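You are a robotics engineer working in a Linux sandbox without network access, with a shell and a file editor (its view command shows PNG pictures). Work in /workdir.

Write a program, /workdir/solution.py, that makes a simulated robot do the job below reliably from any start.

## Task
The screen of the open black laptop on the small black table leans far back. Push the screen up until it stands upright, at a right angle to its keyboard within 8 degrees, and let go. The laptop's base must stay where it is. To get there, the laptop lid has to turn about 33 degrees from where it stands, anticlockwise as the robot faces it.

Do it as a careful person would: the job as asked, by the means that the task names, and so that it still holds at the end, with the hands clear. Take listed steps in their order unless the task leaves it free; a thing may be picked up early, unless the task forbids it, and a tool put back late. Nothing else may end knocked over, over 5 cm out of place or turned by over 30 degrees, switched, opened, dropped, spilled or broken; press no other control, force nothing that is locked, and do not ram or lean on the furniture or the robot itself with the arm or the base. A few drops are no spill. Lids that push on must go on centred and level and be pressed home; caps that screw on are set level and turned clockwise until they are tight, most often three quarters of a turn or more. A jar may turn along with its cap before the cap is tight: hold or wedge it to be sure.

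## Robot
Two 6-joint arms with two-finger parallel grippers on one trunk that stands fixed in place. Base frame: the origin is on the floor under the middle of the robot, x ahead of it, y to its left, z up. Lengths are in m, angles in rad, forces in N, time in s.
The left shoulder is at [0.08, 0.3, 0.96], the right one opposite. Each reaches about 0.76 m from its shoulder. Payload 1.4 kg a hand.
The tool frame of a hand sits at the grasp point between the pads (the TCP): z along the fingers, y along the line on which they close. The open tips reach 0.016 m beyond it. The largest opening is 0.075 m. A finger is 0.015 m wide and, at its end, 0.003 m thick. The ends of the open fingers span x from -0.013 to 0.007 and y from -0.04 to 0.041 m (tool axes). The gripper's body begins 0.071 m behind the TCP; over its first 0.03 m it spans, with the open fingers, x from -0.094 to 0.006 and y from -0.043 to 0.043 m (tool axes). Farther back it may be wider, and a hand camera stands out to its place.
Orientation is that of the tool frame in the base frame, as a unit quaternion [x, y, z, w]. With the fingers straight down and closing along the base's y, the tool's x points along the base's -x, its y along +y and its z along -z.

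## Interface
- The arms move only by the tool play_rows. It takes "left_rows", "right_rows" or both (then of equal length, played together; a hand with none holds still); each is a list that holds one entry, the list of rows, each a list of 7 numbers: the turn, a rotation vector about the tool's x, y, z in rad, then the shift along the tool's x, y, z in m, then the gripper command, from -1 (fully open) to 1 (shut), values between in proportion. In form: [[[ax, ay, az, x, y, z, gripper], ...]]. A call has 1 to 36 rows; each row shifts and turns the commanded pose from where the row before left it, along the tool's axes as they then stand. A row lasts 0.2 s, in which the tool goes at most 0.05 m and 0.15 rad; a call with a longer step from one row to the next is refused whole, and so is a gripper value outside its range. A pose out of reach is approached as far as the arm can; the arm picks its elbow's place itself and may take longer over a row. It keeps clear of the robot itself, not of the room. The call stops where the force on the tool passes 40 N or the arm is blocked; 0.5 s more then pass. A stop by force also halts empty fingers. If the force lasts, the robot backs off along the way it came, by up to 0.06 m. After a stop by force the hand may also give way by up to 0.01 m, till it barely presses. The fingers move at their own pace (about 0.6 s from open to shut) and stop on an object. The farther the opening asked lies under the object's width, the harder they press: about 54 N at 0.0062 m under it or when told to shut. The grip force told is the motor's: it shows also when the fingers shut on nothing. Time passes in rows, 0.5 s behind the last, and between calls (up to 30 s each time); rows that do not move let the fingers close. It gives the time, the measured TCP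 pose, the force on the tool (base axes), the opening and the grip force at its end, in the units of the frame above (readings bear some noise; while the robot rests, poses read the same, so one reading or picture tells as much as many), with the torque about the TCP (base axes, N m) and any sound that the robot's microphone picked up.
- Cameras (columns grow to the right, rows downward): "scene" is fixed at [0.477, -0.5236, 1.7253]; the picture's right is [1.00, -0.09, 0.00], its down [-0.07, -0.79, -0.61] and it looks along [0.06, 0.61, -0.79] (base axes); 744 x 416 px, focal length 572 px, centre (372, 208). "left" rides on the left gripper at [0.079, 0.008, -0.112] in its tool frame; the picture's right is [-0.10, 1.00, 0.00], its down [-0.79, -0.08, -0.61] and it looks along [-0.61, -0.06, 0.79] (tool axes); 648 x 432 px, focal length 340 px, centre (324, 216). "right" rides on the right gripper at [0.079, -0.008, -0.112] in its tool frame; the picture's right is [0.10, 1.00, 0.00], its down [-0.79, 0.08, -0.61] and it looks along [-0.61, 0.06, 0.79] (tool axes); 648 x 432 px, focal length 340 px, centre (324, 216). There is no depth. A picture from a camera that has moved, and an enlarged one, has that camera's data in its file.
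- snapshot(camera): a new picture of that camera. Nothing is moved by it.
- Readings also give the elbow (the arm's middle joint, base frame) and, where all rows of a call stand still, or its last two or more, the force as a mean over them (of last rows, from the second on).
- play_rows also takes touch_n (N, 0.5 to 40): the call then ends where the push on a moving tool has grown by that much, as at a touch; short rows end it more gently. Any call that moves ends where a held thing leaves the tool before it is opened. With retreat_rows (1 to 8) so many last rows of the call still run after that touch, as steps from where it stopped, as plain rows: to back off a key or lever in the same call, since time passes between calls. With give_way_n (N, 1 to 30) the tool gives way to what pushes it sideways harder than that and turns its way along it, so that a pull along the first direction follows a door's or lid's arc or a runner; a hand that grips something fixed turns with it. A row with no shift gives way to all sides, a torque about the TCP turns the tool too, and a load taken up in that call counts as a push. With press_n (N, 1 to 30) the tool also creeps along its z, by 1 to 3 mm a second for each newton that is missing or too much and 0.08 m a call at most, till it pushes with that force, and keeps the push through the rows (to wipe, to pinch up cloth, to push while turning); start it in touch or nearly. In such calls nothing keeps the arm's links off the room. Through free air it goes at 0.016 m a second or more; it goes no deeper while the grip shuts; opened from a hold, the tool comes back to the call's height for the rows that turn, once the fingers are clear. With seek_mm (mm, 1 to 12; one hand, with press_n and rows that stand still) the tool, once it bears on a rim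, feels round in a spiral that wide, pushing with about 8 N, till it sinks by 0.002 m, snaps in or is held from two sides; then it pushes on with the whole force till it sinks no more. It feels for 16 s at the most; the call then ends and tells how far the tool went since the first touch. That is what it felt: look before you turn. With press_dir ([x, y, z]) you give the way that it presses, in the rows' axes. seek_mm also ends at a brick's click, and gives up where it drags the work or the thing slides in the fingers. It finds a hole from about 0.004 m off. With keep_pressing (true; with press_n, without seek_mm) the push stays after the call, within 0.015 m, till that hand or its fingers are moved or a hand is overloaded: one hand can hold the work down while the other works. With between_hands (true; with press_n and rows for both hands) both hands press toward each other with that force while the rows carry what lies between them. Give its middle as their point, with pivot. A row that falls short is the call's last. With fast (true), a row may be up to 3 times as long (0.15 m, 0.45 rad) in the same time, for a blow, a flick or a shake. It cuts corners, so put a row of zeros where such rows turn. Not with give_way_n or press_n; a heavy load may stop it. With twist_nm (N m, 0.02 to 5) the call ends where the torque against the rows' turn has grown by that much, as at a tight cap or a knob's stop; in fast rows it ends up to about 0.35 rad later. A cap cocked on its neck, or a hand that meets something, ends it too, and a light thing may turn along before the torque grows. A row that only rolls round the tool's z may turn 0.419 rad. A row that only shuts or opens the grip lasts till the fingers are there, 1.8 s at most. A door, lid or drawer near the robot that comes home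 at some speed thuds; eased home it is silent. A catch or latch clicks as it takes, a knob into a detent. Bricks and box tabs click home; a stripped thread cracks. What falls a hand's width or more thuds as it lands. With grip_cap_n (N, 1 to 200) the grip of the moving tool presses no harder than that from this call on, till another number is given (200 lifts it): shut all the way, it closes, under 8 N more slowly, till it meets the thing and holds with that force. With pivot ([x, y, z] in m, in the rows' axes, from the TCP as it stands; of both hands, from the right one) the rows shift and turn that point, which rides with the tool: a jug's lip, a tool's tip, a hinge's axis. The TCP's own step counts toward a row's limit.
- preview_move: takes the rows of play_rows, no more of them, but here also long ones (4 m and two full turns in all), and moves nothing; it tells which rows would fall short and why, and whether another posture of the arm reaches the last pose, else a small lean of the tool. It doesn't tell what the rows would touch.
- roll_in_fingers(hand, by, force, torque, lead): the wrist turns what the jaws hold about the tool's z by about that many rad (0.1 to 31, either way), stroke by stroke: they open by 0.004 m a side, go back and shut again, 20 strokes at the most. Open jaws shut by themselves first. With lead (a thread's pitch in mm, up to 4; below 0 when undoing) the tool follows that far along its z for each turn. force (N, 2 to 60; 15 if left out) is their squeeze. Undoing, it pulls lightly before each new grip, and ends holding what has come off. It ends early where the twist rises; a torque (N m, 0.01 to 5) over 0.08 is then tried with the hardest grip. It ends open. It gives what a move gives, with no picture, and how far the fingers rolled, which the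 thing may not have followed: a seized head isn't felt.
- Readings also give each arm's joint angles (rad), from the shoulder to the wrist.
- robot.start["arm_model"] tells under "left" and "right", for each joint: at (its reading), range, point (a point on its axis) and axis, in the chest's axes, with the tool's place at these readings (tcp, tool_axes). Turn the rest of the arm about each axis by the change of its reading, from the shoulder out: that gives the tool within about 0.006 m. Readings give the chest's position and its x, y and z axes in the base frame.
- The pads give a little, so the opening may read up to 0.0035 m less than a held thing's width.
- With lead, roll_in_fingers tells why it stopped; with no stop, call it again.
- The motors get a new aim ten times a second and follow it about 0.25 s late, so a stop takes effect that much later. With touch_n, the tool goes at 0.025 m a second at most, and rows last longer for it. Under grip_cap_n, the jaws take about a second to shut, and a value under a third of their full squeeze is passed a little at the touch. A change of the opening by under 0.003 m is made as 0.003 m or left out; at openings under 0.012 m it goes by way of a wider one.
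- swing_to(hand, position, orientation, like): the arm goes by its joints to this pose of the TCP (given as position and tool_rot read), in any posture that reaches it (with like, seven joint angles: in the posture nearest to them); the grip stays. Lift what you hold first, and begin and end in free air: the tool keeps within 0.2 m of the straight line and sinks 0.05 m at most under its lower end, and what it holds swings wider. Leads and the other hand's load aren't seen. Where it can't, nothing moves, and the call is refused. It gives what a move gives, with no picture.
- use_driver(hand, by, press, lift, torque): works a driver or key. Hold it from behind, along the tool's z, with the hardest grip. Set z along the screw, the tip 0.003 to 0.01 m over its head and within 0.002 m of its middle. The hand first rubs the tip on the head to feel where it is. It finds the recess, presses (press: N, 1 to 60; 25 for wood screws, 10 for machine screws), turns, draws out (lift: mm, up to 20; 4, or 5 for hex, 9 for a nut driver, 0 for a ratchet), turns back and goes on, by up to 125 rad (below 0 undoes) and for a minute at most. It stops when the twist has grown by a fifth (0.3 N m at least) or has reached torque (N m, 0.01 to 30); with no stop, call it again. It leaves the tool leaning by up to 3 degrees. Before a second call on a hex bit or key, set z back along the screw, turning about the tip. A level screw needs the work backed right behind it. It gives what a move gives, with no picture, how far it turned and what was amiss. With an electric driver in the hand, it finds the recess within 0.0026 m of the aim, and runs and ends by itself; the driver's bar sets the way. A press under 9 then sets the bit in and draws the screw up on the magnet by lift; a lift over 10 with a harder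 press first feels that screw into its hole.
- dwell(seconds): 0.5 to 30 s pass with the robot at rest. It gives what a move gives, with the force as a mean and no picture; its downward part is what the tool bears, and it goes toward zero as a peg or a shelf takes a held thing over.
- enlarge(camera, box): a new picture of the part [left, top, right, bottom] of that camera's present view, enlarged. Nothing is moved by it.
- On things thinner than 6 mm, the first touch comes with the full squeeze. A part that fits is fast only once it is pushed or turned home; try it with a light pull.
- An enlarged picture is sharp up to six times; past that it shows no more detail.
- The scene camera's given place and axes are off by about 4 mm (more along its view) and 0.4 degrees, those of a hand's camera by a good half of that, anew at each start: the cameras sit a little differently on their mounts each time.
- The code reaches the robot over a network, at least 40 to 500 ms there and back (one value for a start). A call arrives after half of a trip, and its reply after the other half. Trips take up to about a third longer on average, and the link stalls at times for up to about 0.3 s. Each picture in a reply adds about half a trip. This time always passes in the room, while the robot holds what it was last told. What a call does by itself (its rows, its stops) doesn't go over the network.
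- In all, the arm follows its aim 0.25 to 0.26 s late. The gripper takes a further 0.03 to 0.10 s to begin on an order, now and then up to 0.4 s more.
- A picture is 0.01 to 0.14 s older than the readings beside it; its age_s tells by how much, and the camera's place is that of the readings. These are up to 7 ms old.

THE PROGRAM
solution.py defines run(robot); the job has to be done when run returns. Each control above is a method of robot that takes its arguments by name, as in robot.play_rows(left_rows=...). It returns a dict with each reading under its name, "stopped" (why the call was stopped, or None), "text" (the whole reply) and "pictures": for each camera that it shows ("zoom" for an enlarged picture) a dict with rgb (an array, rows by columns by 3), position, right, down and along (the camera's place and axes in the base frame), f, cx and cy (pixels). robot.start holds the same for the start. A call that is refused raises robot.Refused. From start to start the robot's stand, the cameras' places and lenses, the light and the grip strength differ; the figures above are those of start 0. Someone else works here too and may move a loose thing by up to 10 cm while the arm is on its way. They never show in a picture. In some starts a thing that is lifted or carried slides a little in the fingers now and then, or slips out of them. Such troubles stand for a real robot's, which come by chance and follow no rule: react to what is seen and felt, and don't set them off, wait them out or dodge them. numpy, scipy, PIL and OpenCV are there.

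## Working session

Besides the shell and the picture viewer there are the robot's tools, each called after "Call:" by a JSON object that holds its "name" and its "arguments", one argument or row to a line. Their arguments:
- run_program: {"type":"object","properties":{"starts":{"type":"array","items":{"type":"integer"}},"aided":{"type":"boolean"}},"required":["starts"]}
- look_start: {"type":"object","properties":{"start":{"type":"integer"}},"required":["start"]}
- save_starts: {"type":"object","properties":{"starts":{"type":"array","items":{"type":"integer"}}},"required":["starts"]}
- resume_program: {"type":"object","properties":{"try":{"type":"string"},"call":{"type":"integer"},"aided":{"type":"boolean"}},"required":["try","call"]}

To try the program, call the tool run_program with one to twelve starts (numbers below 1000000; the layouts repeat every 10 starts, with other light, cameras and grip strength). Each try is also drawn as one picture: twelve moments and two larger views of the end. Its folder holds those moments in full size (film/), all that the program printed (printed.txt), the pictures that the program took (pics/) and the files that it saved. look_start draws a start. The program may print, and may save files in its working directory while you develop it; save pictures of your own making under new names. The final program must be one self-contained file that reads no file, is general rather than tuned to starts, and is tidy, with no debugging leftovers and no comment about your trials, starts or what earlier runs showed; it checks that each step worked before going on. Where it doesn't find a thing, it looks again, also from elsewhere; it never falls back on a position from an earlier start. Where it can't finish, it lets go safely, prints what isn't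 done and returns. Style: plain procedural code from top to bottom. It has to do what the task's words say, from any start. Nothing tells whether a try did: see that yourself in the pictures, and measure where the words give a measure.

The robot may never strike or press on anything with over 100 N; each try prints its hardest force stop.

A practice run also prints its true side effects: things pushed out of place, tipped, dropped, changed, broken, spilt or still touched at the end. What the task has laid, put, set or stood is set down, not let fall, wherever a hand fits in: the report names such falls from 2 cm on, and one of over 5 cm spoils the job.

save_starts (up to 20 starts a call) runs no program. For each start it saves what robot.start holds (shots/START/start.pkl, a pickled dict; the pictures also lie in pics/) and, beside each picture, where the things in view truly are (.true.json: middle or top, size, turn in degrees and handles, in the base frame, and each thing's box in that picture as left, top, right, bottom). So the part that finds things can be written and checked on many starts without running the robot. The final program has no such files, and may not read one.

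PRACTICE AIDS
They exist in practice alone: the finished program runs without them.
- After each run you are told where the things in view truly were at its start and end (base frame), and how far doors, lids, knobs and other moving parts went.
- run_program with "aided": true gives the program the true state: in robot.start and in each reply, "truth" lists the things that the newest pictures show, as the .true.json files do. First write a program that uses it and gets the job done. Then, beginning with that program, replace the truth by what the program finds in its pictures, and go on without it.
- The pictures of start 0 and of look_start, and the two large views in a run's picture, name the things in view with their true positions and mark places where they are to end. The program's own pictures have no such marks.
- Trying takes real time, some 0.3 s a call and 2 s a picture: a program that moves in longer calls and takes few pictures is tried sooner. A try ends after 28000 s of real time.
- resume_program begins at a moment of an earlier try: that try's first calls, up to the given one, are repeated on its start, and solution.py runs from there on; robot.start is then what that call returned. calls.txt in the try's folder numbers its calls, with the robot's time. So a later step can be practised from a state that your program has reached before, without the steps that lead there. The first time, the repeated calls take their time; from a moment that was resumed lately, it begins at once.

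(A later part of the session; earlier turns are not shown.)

Call:
{"name": "run_program", "arguments": {
  "starts": [0,14],
  "aided": true
}}

```text
start 0: the program ran to its end; ended at 40 s after 36 calls; force stops 0; side effects: none; picture: runs/004_start0/film.png
truly, at the start (base frame, m): laptop lid middle [0.63, -0.116, 0.853], turned to 123.5 degrees (shut 0.0, open 125.0); laptop power button middle [0.464, -0.022, 0.754], slid to -0.0 (shut 0.0, open 0.002); laptop middle [0.63, 0.056, 0.753], turned -180.0 degrees
truly, at the end (base frame, m): laptop lid middle [0.628, -0.052, 0.872], turned to 87.4 degrees (shut 0.0, open 125.0); laptop power button middle [0.462, -0.021, 0.754], slid to -0.0 (shut 0.0, open 0.002); laptop middle [0.629, 0.054, 0.753], turned 179.0 degrees
truly, parts that move: laptop lid turns from 0 (shut) to 125 (open) degrees: 123.5 at the start, 87.4 to 123.6 on the way, 87.4 at the end; laptop power button slides from 0 (shut) to 2 (open) mm: -0 at the start, -0 to -0 on the way, -0 at the end
: [0.05, 0.17, 0.17]
right_torque: [0.03, 0.01, -0.03]
right_opening: 0.075
right_gripper_force: 0.0
right_joint angles: [0.005, 0.468, 0.0, 1.63, 1.058, 1.564, -0.005]
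right_elbow: [0.1991, -0.2989, 1.1961]
left joints allow a turn about the tool's z of: [2.094, -2.094]
chest position: [-0.0004, -0.0003, 0.9601]
chest axes: [[1.0, 0.0, 0.0005], [0.0, 1.0, 0.0], [-0.0005, 0.0, 1.0]]
right aim [ 0.52  -0.294  0.92 ] err mm [-1.4  1.1  1.9] rot [-0.4  0.1 -0.4] F [-3.5, 1.3, 1.0] None [] 15.1
right aim [ 0.6   -0.224  0.905] err mm [-2.9 -0.5 -0.3] rot [0.4 0.3 0.7] F [-7.3, 0.6, -0.6] None [] 16.5
right aim [ 0.6   -0.176  0.904] err mm [ 5.6 -7.9  3.2] rot [-0.4 -0.6 -1.1] F [2.8, -2.8, 2.6] None [] 19.2
    124 123.6 [0.63, 0.056, 0.753] -180.0 0 [0.5308, 0.1037, 0.7743] [-9.9, 3.1, 25.5]
right aim [ 0.6   -0.16   0.916] err mm [  5.6 -22.2  -9.5] rot [-1.1  0.3 -3. ] F [1.1, -6.9, 0.5] None [] 21.2
    118 123.5 [0.63, 0.056, 0.753] -180.0 0 [0.5309, 0.1038, 0.7742] [-9.9, 3.8, 25.2]
right aim [ 0.6   -0.144  0.926] err mm [  4.2 -25.5 -10.3] rot [-3.2  0.8 -4.8] F [-1.6, -11.3, -1.2] None [] 23.9
    112 119.5 [0.63, 0.056, 0.753] -180.0 0 [0.5308, 0.1038, 0.7742] [-9.0, 3.6, 24.6]
right aim [ 0.6   -0.126  0.935] err mm [ 4.8 -5.9 -0.9] rot [-1.5 -1.3 -1.8] F [2.2, -8.6, -3.8] None [] 26.7
    106 108.9 [0.63, 0.056, 0.753] 180.0 0 [0.5307, 0.1038, 0.7744] [-9.7, 3.2, 25.1]
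right aim [ 0.6   -0.108  0.941] err mm [-2.4 -2.1 -2.6] rot [-0.7  0.5 -0.3] F [-0.9, -9.0, -3.3] None [] 28.7
    100 102.8 [0.629, 0.054, 0.753] 179.0 0 [0.5304, 0.1036, 0.7743] [-8.6, 4.5, 25.0]
right aim [ 0.6   -0.092  0.945] err mm [-8.7  1.9 -1.3] rot [0.4 1.5 0.8] F [-4.3, -9.7, -4.3] None [] 30.3
    95 96.5 [0.629, 0.054, 0.753] 179.0 0 [0.5304, 0.1036, 0.7743] [-8.8, 3.9, 24.7]
right aim [ 0.6   -0.076  0.948] err mm [-6.5 12.8 16.8] rot [ 2.1 -0.9  2.5] F [-6.6, -9.1, -1.5] None [] 31.9
    90 88.3 [0.629, 0.054, 0.753] 179.0 0 [0.5304, 0.1035, 0.7743] [-8.9, 2.7, 25.0]
right aim [ 0.6   -0.063  0.949] err mm [-0.4  3.2 10.4] rot [ 0.9 -1.   0.7] F [-5.9, -9.2, 0.5] None [] 33.5
    86 87.4 [0.629, 0.054, 0.753] 179.0 0 [0.5305, 0.1035, 0.7743] [-8.6, 3.0, 24.8]
right aim [ 0.6   -0.174  0.95 ] err mm [-1.  43.4 -5. ] rot [3.5 0.1 6.1] F [2.8, 1.4, 0.8] None [] 35.3
left aim [0.53  0.106 0.9  ] err mm [ -6.7   2.6 -88.2] rot [0.3 1.7 0.1] F [9.2, -4.9, -1.7] None [] 37.1
left aim [0.38 0.15 1.05] err mm [1.  3.  0.5] rot [ 0.2 -0.3 -0.6] F [0.2, 2.0, -3.9] None [] 39.7

start 14: the program ran to its end; ended at 39 s after 36 calls; force stops 0; side effects: none; picture: runs/004_start14/film.png
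truly, at the start (base frame, m): laptop lid middle [0.53, -0.067, 0.853], turned to 123.9 degrees (shut 0.0, open 125.0); laptop middle [0.53, 0.105, 0.753], turned 180.0 degrees
truly, at the end (base frame, m): laptop lid middle [0.533, -0.01, 0.872], turned to 93.0 degrees (shut 0.0, open 125.0); laptop power button middle [0.367, 0.027, 0.754], slid to -0.0 (shut 0.0, open 0.002); laptop middle [0.531, 0.107, 0.753], turned -179.0 degrees
truly, parts that move: laptop lid turns from 0 (shut) to 125 (open) degrees: 123.9 at the start, 93 to 123.9 on the way, 93 at the end; laptop power button slides from 0 (shut) to 2 (open) mm: -0 at the start, -0 to -0 on the way, -0 at the end
[0.02, 0.01, -0.02]
right_opening: 0.075
right_gripper_force: 0.0
right_joint angles: [-0.002, 0.468, 0.0, 1.628, 1.038, 1.574, -0.005]
right_elbow: [0.1991, -0.3001, 1.1961]
left joints allow a turn about the tool's z of: [2.094, -2.094]
chest position: [-0.0004, -0.0003, 0.96]
chest axes: [[1.0, 0.0, 0.0005], [0.0, 1.0, 0.0001], [-0.0005, -0.0001, 1.0]]
right aim [ 0.42  -0.244  0.92 ] err mm [ 0.1  1.1 -2.2] rot [ 0.   0.7 -0.5] F [2.1, 0.3, 0.9] None [] 14.6
right aim [ 0.5   -0.174  0.905] err mm [-5.1 -0.5  3.1] rot [ 0.  -0.4  0.5] F [-6.4, -0.5, 0.6] None [] 16.0
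right aim [ 0.5   -0.126  0.904] err mm [  3.  -11.   -0.3] rot [-0.5  0.1 -1.3] F [-3.0, -4.4, 2.3] None [] 18.9
    124 123.9 [0.53, 0.105, 0.753] 180.0 0 [0.43, 0.1559, 0.7734] [-8.2, 3.2, 26.0]
right aim [ 0.5   -0.11   0.916] err mm [  3.2 -25.8 -13. ] rot [-2.2  2.2 -4. ] F [-3.5, -13.6, 1.2] None [] 20.9
    118 123.9 [0.53, 0.105, 0.753] -180.0 0 [0.4302, 0.1562, 0.7733] [-9.5, 2.6, 26.8]
right aim [ 0.5   -0.094  0.926] err mm [  8.5 -32.  -15. ] rot [-4.1  1.  -6.8] F [1.9, -17.2, -3.1] None [] 23.7
    112 121.3 [0.531, 0.107, 0.753] -179.0 0 [0.4308, 0.1564, 0.7736] [-8.5, 2.9, 26.2]
right aim [ 0.5   -0.076  0.935] err mm [ 9.6 -6.   2.9] rot [-0.7 -2.5 -2.6] F [8.3, -11.8, -4.5] None [] 26.9
    106 111.1 [0.531, 0.107, 0.755] -179.0 1 [0.4306, 0.1568, 0.7744] [-9.6, 2.3, 26.9]
right aim [ 0.5   -0.058  0.941] err mm [1.5 0.6 7.7] rot [ 0.  -2.1  0.3] F [2.9, -15.1, -5.3] None [] 28.9
    100 105.0 [0.531, 0.107, 0.755] -179.0 1 [0.4306, 0.1569, 0.7746] [-8.2, 3.4, 28.1]
right aim [ 0.5   -0.042  0.945] err mm [-6.1  1.3  8.9] rot [ 0.7 -0.5  1.4] F [0.3, -14.6, -4.4] None [] 30.5
    95 100.4 [0.531, 0.107, 0.755] -179.0 1 [0.4305, 0.1567, 0.7745] [-7.8, 2.7, 26.7]
right aim [ 0.5   -0.026  0.948] err mm [-6.9  0.3  4.7] rot [-0.4  0.2  0.7] F [2.1, -15.1, 0.4] None [] 32.1
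    90 95.2 [0.531, 0.107, 0.753] -179.0 0 [0.4307, 0.1564, 0.7737] [-7.8, 2.3, 25.8]
right aim [ 0.5   -0.013  0.949] err mm [-5.9 -5.1  0. ] rot [-1.4  0.7 -0.3] F [-8.0, -19.3, 2.0] None [] 33.5
    86 93.0 [0.531, 0.107, 0.753] -179.0 0 [0.4308, 0.1565, 0.7736] [-6.7, 3.4, 26.3]
right aim [ 0.5   -0.124  0.95 ] err mm [-13.3  72.6  -1.4] rot [ 7.6  1.7 12.5] F [6.9, 3.1, -0.2] None [] 35.3
left aim [0.43  0.156 0.9  ] err mm [ -5.8   3.1 -54.4] rot [ 0.4  1.  -0. ] F [-0.6, -0.9, -2.9] None [] 37.1
left aim [0.38 0.15 1.05] err mm [ 3.6 -1.   1.7] rot [-0.6  0.5  0.3] F [1.6, -0.1, -0.3] None [] 39.1
```

```bash
cd /workdir; grep -v "^right_\|^chest" runs/004_start14/printed.txt | head -22 | cut -c1-400; python3 - <<EOF
import cv2,numpy as np,glob,json
outs=[]
for d,piv in (('runs/004_start0',[.63,-.054]),('runs/004_start14',[.53,-.004])):
    f=sorted(glob.glob(d+'/pics/*_zoom.png'))[0]
    c=json.load(open(f[:-3]+'json')); im=cv2.imread(f)
    s=0.0005
    X,Y=np.meshgrid(np.arange(.19,-.19,-s),np.arange(-.02,.24,s))
    P=np.stack([X+piv[0],Y+piv[1],0*X+.762],-1)-c['position']
    w=P@c['along']; u=c['cx']+c['f']*(P@c['right'])/w; v=c['cy']+c['f']*(P@c['down'])/w
    o=cv2.remap(im,(u-.5).astype('f4'),(v-.5).astype('f4'),cv2.INTER_CUBIC)
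    outs.append((255*(o/255.)**.6).astype('u1'))
cv2.imwrite('dev/a.png',np.hstack(outs))
fs=sorted(glob.glob('runs/004_start14/pics/*_left.png')); print(fs)
fr=sorted(glob.glob('runs/004_start14/pics/*_right.png'))
ims=[cv2.imread(f) for f in [fs[2],fs[4],fs[-2],fs[-1],fr[1],fr[2]]]
cv2.imwrite('dev/b.png',cv2.resize(np.vstack([np.hstack(ims[:3]),np.hstack(ims[3:])]),None,fx=.8,fy=.8,interpolation=cv2.INTER_AREA))
EOF
```

```text
left aim [0.35 0.25 1.  ] err mm [ 2.8  2.2 -0.3] rot [0.1 0.  0.6] F [5.4, -0.9, 3.2] None [] 1.6
left aim [0.38 0.15 1.05] err mm [-3.1 -3.3  0.8] rot [-0.4 -0.1 -0.7] F [-3.5, 2.4, -4.4] None [] 3.0
left aim [0.43  0.156 0.9  ] err mm [-2.3  1.8  0.4] rot [ 0.4 -0.2  0.3] F [-7.2, 3.1, -1.3] None [] 5.2
left aim [0.43  0.156 0.82 ] err mm [ 3.3 -1.4  3.1] rot [-0.  -0.2 -0.1] F [-0.2, -1.4, 1.4] None [] 6.6
left aim [0.43  0.156 0.79 ] err mm [-0.2 -0.3  0.6] rot [ 0.1 -0.1 -0.1] F [0.4, -1.3, 1.9] None [] 7.8
clock: 11.4
left_position: [0.43, 0.1559, 0.7735]
left_tool_rot: [0.174, 0.979, -0.018, 0.103]
left_wrist_force: [-8.4, 1.9, 25.0]
left_mean force: [-5.05, 1.6, 16.72]
left_still pressing with: 25
left_torque: [-0.04, -0.13, 0.08]
left_opening: 0.0
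left_gripper_force: 41.4
left_joint angles: [0.372, 0.677, 0.0, 1.759, 0.494, 1.576, 0.019]
left_elbow: [0.2329, 0.2328, 1.1659]
left joints allow a turn about the tool's z of: [2.094, -2.094]
right aim [ 0.42  -0.244  0.92 ] err mm [ 0.1  1.1 -2.2] rot [ 0.   0.7 -0.5] F [2.1, 0.3, 0.9] None [] 14.6
right aim [ 0.5   -0.174  0.905] err mm [-5.1 -0.5  3.1] rot [ 0.  -0.4  0.5] F [-6.4, -0.5, 0.6] None [] 16.0
right aim [ 0.5   -0.126  0.904] err mm [  3.  -11.   -0.3] rot [-0.5  0.1 -1.3] F [-3.0, -4.4, 2.3] None [] 18.9
    124 123.9 [0.53, 0.105, 0.753] 180.0 0 [0.43, 0.1559, 0.7734] [-8.2, 3.2, 26.0]
right aim [ 0.5   -0.11   0.916] err mm [  3.2 -25.8 -13. ] rot [-2.2  2.2 -4. ] F [-3.5, -13.6, 1.2] None [] 20.9
['runs/004_start14/pics/000_left.png', 'runs/004_start14/pics/003_left.png', 'runs/004_start14/pics/007_left.png', 'runs/004_start14/pics/009_left.png', 'runs/004_start14/pics/013_left.png', 'runs/004_start14/pics/019_left.png', 'runs/004_start14/pics/021_left.png', 'runs/004_start14/pics/023_left.png', 'runs/004_start14/pics/026_left.png', 'runs/004_start14/pics/028_left.png', 'runs/004_start14/pics/030_left.png', 'runs/004_start14/pics/033_left.png', 'runs/004_start14/pics/035_left.png', 'runs/004_start14/pics/042_left.png']
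```

View /workdir/dev/a.png

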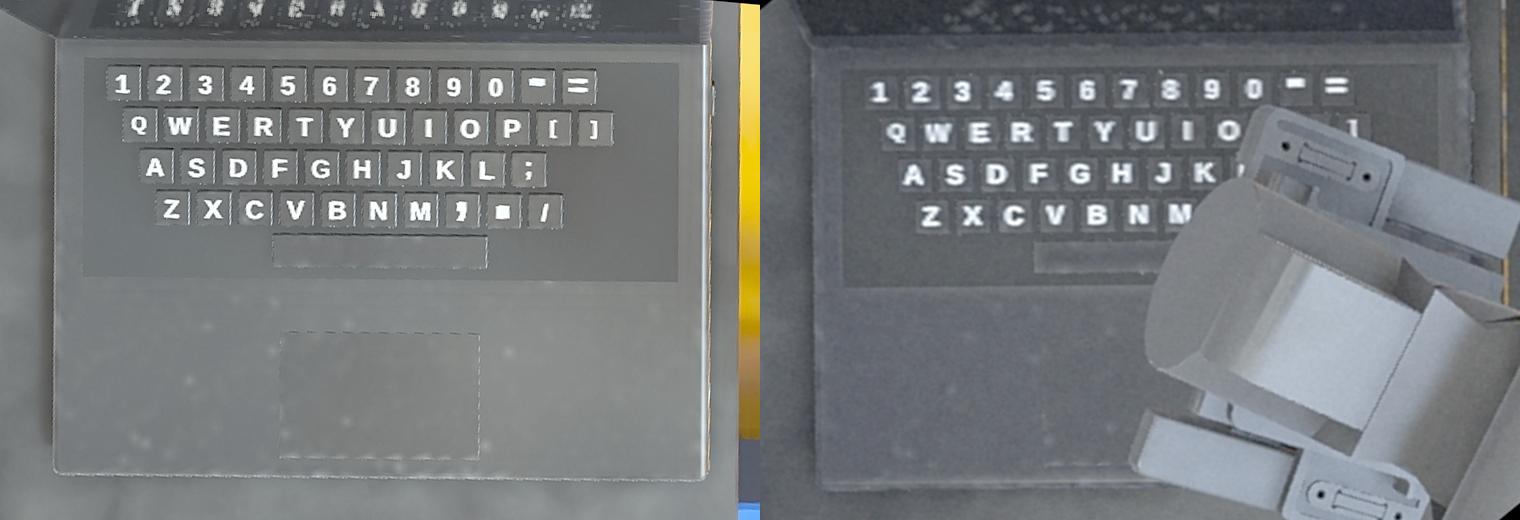

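View /workdir/dev/b.png

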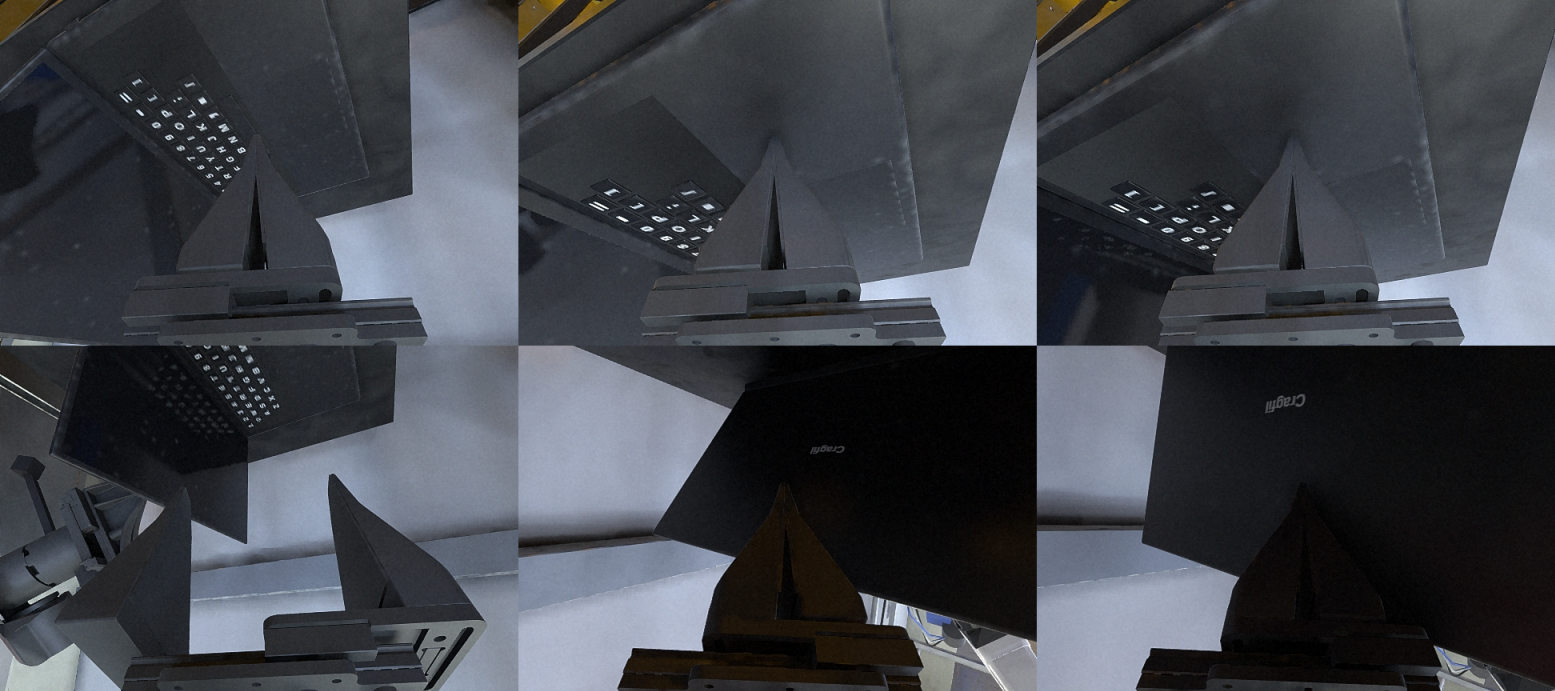

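```bash
cd /workdir; cat > dev/vision.py <<'EOF'
import cv2
import numpy as np
from scipy.optimize import least_squares
from scipy.spatial import cKDTree
from scipy.spatial.transform import Rotation

KEY_PITCH = 0.021
KEYS = np.array([[0.1306 - KEY_PITCH * (k + 0.4 * row), 0.025 + KEY_PITCH * row, 0.0]
                 for row, count in enumerate((12, 12, 10, 10)) for k in range(count)])
HALF_WIDTH = 0.165
LID_LENGTH = 0.222
DESK_HEIGHT = 0.76


def turn(axes, degrees):
    return Rotation.from_euler(axes, degrees, degrees=True).as_matrix()


def camera_axes(picture):
    return Rotation.from_matrix(np.array([picture["right"], picture["down"], picture["along"]]).T).as_matrix()


def project(picture, points):
    return points[..., :2] / np.maximum(points[..., 2:], 1e-3) * picture["f"] + [picture["cx"], picture["cy"]]


def sample(image, pixels):
    pixels = (pixels - 0.5).astype(np.float32)
    return cv2.remap(image, pixels[..., 0], pixels[..., 1], cv2.INTER_LINEAR, borderValue=np.nan)


def grey(picture):
    return np.asarray(picture["rgb"], np.float32).mean(axis=2)


def bright_spots(picture, axes, origin, xs, ys, step=0.0015):
    """Key-sized bright spots on a plane (axes, origin: its pose in the camera's frame), as camera-frame points."""
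    x, y = np.meshgrid(np.arange(*xs, step), np.arange(*ys, step))
    points = np.dstack([x, y, 0 * x]) @ axes.T + origin
    flat = sample(grey(picture), project(picture, points))
    seen = np.isfinite(flat)
    flat[~seen] = 0
    size = np.ones((int(0.017 / step) | 1,) * 2, np.uint8)
    marks = cv2.morphologyEx(flat, cv2.MORPH_TOPHAT, size)
    response = cv2.GaussianBlur(marks, (0, 0), 0.0042 / step) - cv2.GaussianBlur(marks, (0, 0), 0.009 / step)
    peaks = (response == cv2.dilate(response, size)) & (response > 0.7) & (cv2.erode(seen.astype(np.uint8), size) > 0)
    order = np.argsort(-response[peaks])[:200]
    return points[peaks][order], response[peaks][order]


def fit_keys(picture, axes, origin, spots, gates):
    tree = cKDTree(spots)
    for gate in gates:
        on_plane = spots * ((origin @ axes[:, 2]) / (spots @ axes[:, 2]))[:, None]
        gap, index = cKDTree(on_plane).query(KEYS @ axes.T + origin)
        hit = gap < gate
        if hit.sum() < 12:
            return None
        lens = np.array([[picture["f"], 0, picture["cx"]], [0, picture["f"], picture["cy"]], [0, 0, 1.0]])
        rvec, origin = cv2.solvePnPRefineLM(KEYS[hit], project(picture, spots[index[hit]]), lens, None,
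                                            cv2.Rodrigues(axes)[0], origin.reshape(3, 1).copy())
        axes, origin = cv2.Rodrigues(rvec)[0], origin.ravel()
    return np.sum(1 - (gap[hit] / 0.008) ** 2), hit.sum(), axes, origin


def find_keyboard(picture):
    cam, eye = camera_axes(picture), np.asarray(picture["position"])
    height = eye[2] - DESK_HEIGHT
    spots, strength = bright_spots(picture, cam.T, cam.T @ [-eye[0], -eye[1], -height], (0.25, 1.0), (-0.35, 0.4))
    if len(spots) < 12:
        return None
    weight = np.minimum(strength / np.median(strength[:30]), 1)
    guesses = []
    cell = 0.004
    for pitch in range(-8, 9, 2):
        for roll in range(-6, 7, 3):
            tilted = turn("yx", [pitch, roll]) @ cam
            rays = spots @ tilted.T
            flat = rays[:, :2] * (height / np.maximum(-rays[:, 2:], 0.01))
            for yaw in range(-36, 37, 3):
                spin = turn("z", yaw)
                votes = (flat[:, None] - (KEYS @ spin.T)[:, :2] + eye[:2] - [0.25, -0.4]).reshape(-1, 2) / cell
                cells = np.clip(np.round(votes).astype(int), 0, 199)
                tally = np.bincount(cells @ [200, 1], np.repeat(weight, len(KEYS)), 200 * 200).reshape(200, 200)[1:-1, 1:-1]
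                _, best, _, (j, i) = cv2.minMaxLoc(cv2.GaussianBlur(tally, (5, 5), 1.0))
                place = np.r_[cell * np.array([i + 1, j + 1]) + [0.25, -0.4] - eye[:2], -height]
                guesses.append((best, tilted.T @ spin, tilted.T @ place))
    guesses.sort(key=lambda guess: -guess[0])
    fits = [fit_keys(picture, axes, origin + axes[:, 0] * KEY_PITCH * slip, spots, (0.009, 0.008, 0.006, 0.005))
            for _, axes, origin in guesses[:12] for slip in (-1, 0, 1)]
    fits = [fit for fit in fits if fit]
    if not fits:
        return None
    fit = max(fits, key=lambda fit: fit[0])
    for _ in range(2):
        spots, strength = bright_spots(picture, fit[2], fit[3], (-0.18, 0.18), (0.0, 0.12), 0.0005)
        fit = fit_keys(picture, fit[2], fit[3], spots, (0.006, 0.005, 0.004)) or fit
    return fit


def lid_angle(picture, axes, origin):
    angles = np.radians(np.arange(50, 140, 0.25))[:, None]
    radii = np.linspace(0.07, LID_LENGTH - 0.01, 30)
    image = cv2.GaussianBlur(grey(picture), (0, 0), 0.8)
    def side(offset):
        points = np.dstack([np.full((len(angles), len(radii)), HALF_WIDTH),
                            radii * np.cos(angles) + offset * np.sin(angles), radii * np.sin(angles) - offset * np.cos(angles)])
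        return sample(image, project(picture, points @ axes.T + origin))
    inner, outer = side(0.0), side(0.006)
    contrast = np.nan_to_num((outer - inner) / (outer + inner + 10))
    score = np.sort(contrast, axis=1)[:, :24].mean(axis=1)
    best = np.argmax(score)
    return np.degrees(angles[best, 0]), score[best]


def in_base(picture, axes, origin):
    cam = camera_axes(picture)
    level = Rotation.align_vectors([[0, 0, 1]], [cam @ axes[:, 2]])[0]
    cam = level.as_matrix() @ cam
    return np.asarray(picture["position"]) + cam @ origin, np.degrees(np.arctan2(*(cam @ axes[:, 0])[[1, 0]])), np.degrees(level.as_rotvec())
EOF
cat > dev/ev.py <<'EOF'
import sys,glob,json,time; sys.path.insert(0,'/workdir/dev')
from vision import *
def load(f):
    c=json.load(open(f[:-3]+'json')); c={k:(np.array(v) if isinstance(v,list) else v) for k,v in c.items()}
    c['rgb']=cv2.imread(f)[:,:,::-1]; return c
if __name__=='__main__':
  for f in sys.argv[1:]:
    p=load(f); t=time.time(); fit=find_keyboard(p)
    if fit is None: print(f,None); continue
    o,y,l=in_base(p,fit[2],fit[3])
    print(f[5:],round(fit[0],1),fit[1],np.round(o,4),round(y,1),np.round(l[:2],1),np.round(lid_angle(p,fit[2],fit[3]),2),round(time.time()-t,1))
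EOF
python3 dev/ev.py runs/003_start0/pics/0[0-3]*_left.png runs/003_start0/pics/*zoom.png runs/004_start*/pics/0{03,07,09,13,42}_left.png; python3 - <<'EOF'
import pickle,numpy as np
def tri(obs):
    A=np.zeros((3,3));b=np.zeros(3)
    for s,(u,v) in obs:
        c=pickle.load(open(f'/workdir/shots/{s}/start.pkl','rb'))['pictures']['scene']
        d=c['along']+c['right']*(u-c['cx'])/c['f']+c['down']*(v-c['cy'])/c['f']; d/=np.linalg.norm(d)
        M=np.eye(3)-np.outer(d,d);A+=M;b+=M@c['position']
    return np.linalg.solve(A,b).round(3)
print('sink corner', tri([(2,(601,310)),(12,(637,271)),(8,(343,69)),(5,(396,88))]))
print('table corners', tri([(2,(425,122)),(12,(404,149)),(8,(166,312))]), tri([(2,(290,189)),(12,(287,232))]),tri([(2,(535,246)),(12,(541,239))]))
EOF
```

```text
003_start0/pics/000_left.png 25.6 26 [ 0.6244 -0.0675  0.7588] -2.4 [ 0.6 -0.9] [56.5  0. ] 0.6
003_start0/pics/003_left.png 43.6 44 [ 0.6291 -0.0658  0.768 ] -2.4 [-0.2 -0.9] [124.75   0.48] 0.6
003_start0/pics/005_left.png 43.6 44 [ 0.6316 -0.0611  0.7675] -2.1 [-0.2 -0.8] [124.5    0.53] 0.6
003_start0/pics/008_left.png 43.6 44 [ 0.6302 -0.0613  0.7634] -2.2 [-0.1 -0.6] [125.     0.49] 0.6
003_start0/pics/010_left.png 42.6 43 [ 0.6313 -0.0637  0.7707] -2.0 [-0.6 -0.9] [124.5   0.5] 0.6
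003_start0/pics/019_left.png 42.6 43 [ 0.6314 -0.0635  0.7713] -1.9 [-0.6 -1. ] [124.5   0.5] 0.6
003_start0/pics/022_left.png 42.6 43 [ 0.6318 -0.0638  0.7701] -1.9 [-0.7 -0.9] [124.5    0.49] 0.6
003_start0/pics/024_left.png 42.6 43 [ 0.6318 -0.0632  0.7704] -2.0 [-0.6 -1. ] [124.5   0.5] 0.6
003_start0/pics/027_left.png 42.6 43 [ 0.6347 -0.0447  0.7712] -1.5 [-0.6 -1. ] [120.75   0.47] 0.6
003_start0/pics/029_left.png 41.6 42 [ 0.6298 -0.0342  0.772 ] -3.0 [-0.2 -1. ] [111.25   0.41] 0.6
003_start0/pics/031_left.png 41.6 42 [ 0.6285 -0.0253  0.7724] -3.6 [ 1.  -1.1] [108.25   0.38] 0.6
003_start0/pics/034_left.png 42.5 43 [ 0.6295 -0.0101  0.7755] -3.5 [ 3.  -1.2] [106.5    0.34] 0.6
003_start0/pics/011_zoom.png 42.7 43 [ 0.631  -0.063   0.7705] -1.9 [-0.5 -0.9] [124.25   0.56] 0.5
003_start0/pics/012_zoom.png 43.7 44 [ 0.6366 -0.0688  0.7426] -0.3 [-1.1 -0.3] [123.5    0.18] 0.6
004_start0/pics/003_left.png 43.6 44 [ 0.6295 -0.0641  0.7676] -2.3 [-0.4 -0.8] [124.75   0.51] 0.6
004_start14/pics/003_left.png 30.7 31 [ 0.5968 -0.0095  0.7643] -0.4 [-0.7 -3.1] [1.3975e+02 1.0000e-02] 0.6
004_start0/pics/007_left.png 32.7 33 [ 0.6082 -0.0542  0.7629] -2.7 [ 1.2 -1. ] [7.5e+01 1.0e-02] 0.6
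004_start14/pics/007_left.png 31.6 32 [0.4739 0.0015 0.7695] -0.8 [ 0.9 -4.2] [1.2975e+02 1.0000e-02] 0.6
004_start0/pics/009_left.png 21.7 22 [ 0.6292 -0.0585  0.7637] -2.9 [ 1.2 -1.3] [67.75  0.  ] 0.6
004_start14/pics/009_left.png 25.1 26 [ 0.5346 -0.0028  0.7677] 0.0 [ 0.2 -3.4] [111.75  -0.  ] 0.6
004_start0/pics/013_left.png 17.7 18 [ 0.6062 -0.0595  0.7613] -3.0 [ 0.8 -1.2] [52.25  0.  ] 0.6
004_start14/pics/013_left.png 17.3 18 [ 0.4511 -0.0023  0.7638] -1.1 [ 1.1 -3.8] [75.  0.] 0.6
004_start0/pics/042_left.png 43.5 44 [ 0.6274 -0.0644  0.7678] -3.0 [-0.2 -0.9] [88.5  0.4] 0.6
004_start14/pics/042_left.png 29.8 30 [ 0.5354 -0.005   0.7643] 0.0 [-0.4 -3.1] [93.5   0.47] 0.6
sink corner [ 0.718 -0.462  1.01 ]
table corners [0.858 0.287 0.744] [0.379 0.239 0.812] [ 0.772 -0.245  0.863]
```

```bash
cd /workdir; python3 - <<'EOF'
import pickle,numpy as np,cv2
def cam(s): return pickle.load(open(f'/workdir/shots/{s}/start.pkl','rb'))['pictures']['scene']
def pr(c,P):
    d=np.array(P)-c['position']; return (c['cx']+c['f']*(d@c['right'])/(d@c['along']), c['cy']+c['f']*(d@c['down'])/(d@c['along']))
def tri(obs):
    A=np.zeros((3,3));b=np.zeros(3)
    for s,(u,v) in obs:
        c=cam(s)
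        d=c['along']+c['right']*(u-c['cx'])/c['f']+c['down']*(v-c['cy'])/c['f']; d/=np.linalg.norm(d)
        M=np.eye(3)-np.outer(d,d);A+=M;b+=M@c['position']
    P=np.linalg.solve(A,b)
    return P.round(3),[np.round(np.array(pr(cam(s),P))-uv,1) for s,uv in obs]
print('sink corner', tri([(2,(601,310)),(12,(637,271)),(15,(651,321)),(8,(343,69)),(5,(396,88))]))
print('sink corner', tri([(4,(588,319)),(11,(588,340)),(1,(399,83)),(9,(397,68))]))
print('table far left', tri([(2,(425,122)),(12,(404,149)),(8,(166,312))]))
print('table far right', tri([(2,(535,246)),(12,(541,239)),(15,(545,265)),(8,(272,175))]))
ims=[]
for s in (8,14,2,9):
    c=cam(s); im=c['rgb'][:,:,::-1].copy()
    for y in (-.4,-.5,-.6):
      for z,col in ((1.0,(0,255,0)),):
        a=pr(c,[.2,y,z]);b=pr(c,[.72,y,z]); cv2.line(im,tuple(map(int,a)),tuple(map(int,b)),col,1)
    ims.append(im)
cv2.imwrite('dev/a.png',np.vstack([np.hstack(ims[:2]),np.hstack(ims[2:])]))
EOF
```

```text
sink corner (array([ 0.718, -0.464,  1.008]), [array([ 8.8, -2.4]), array([-3. , -2.4]), array([-1.6, -3.3]), array([ 2.7, -3.8]), array([1.9, 7.2])])
sink corner (array([ 0.654, -0.455,  1.013]), [array([10.8, -6.8]), array([-2.4, -4.8]), array([3.4, 6.3]), array([ 4.2, -0.5])])
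table far left (array([0.858, 0.287, 0.744]), [array([3.5, 0.2]), array([-4. ,  0.3]), array([ 0.2, -1. ])])
table far right (array([ 0.863, -0.21 ,  0.737]), [array([ 7. , -0.8]), array([-3.2,  1.8]), array([-3.4, -1.7]), array([ 1.4, -0.2])])
```

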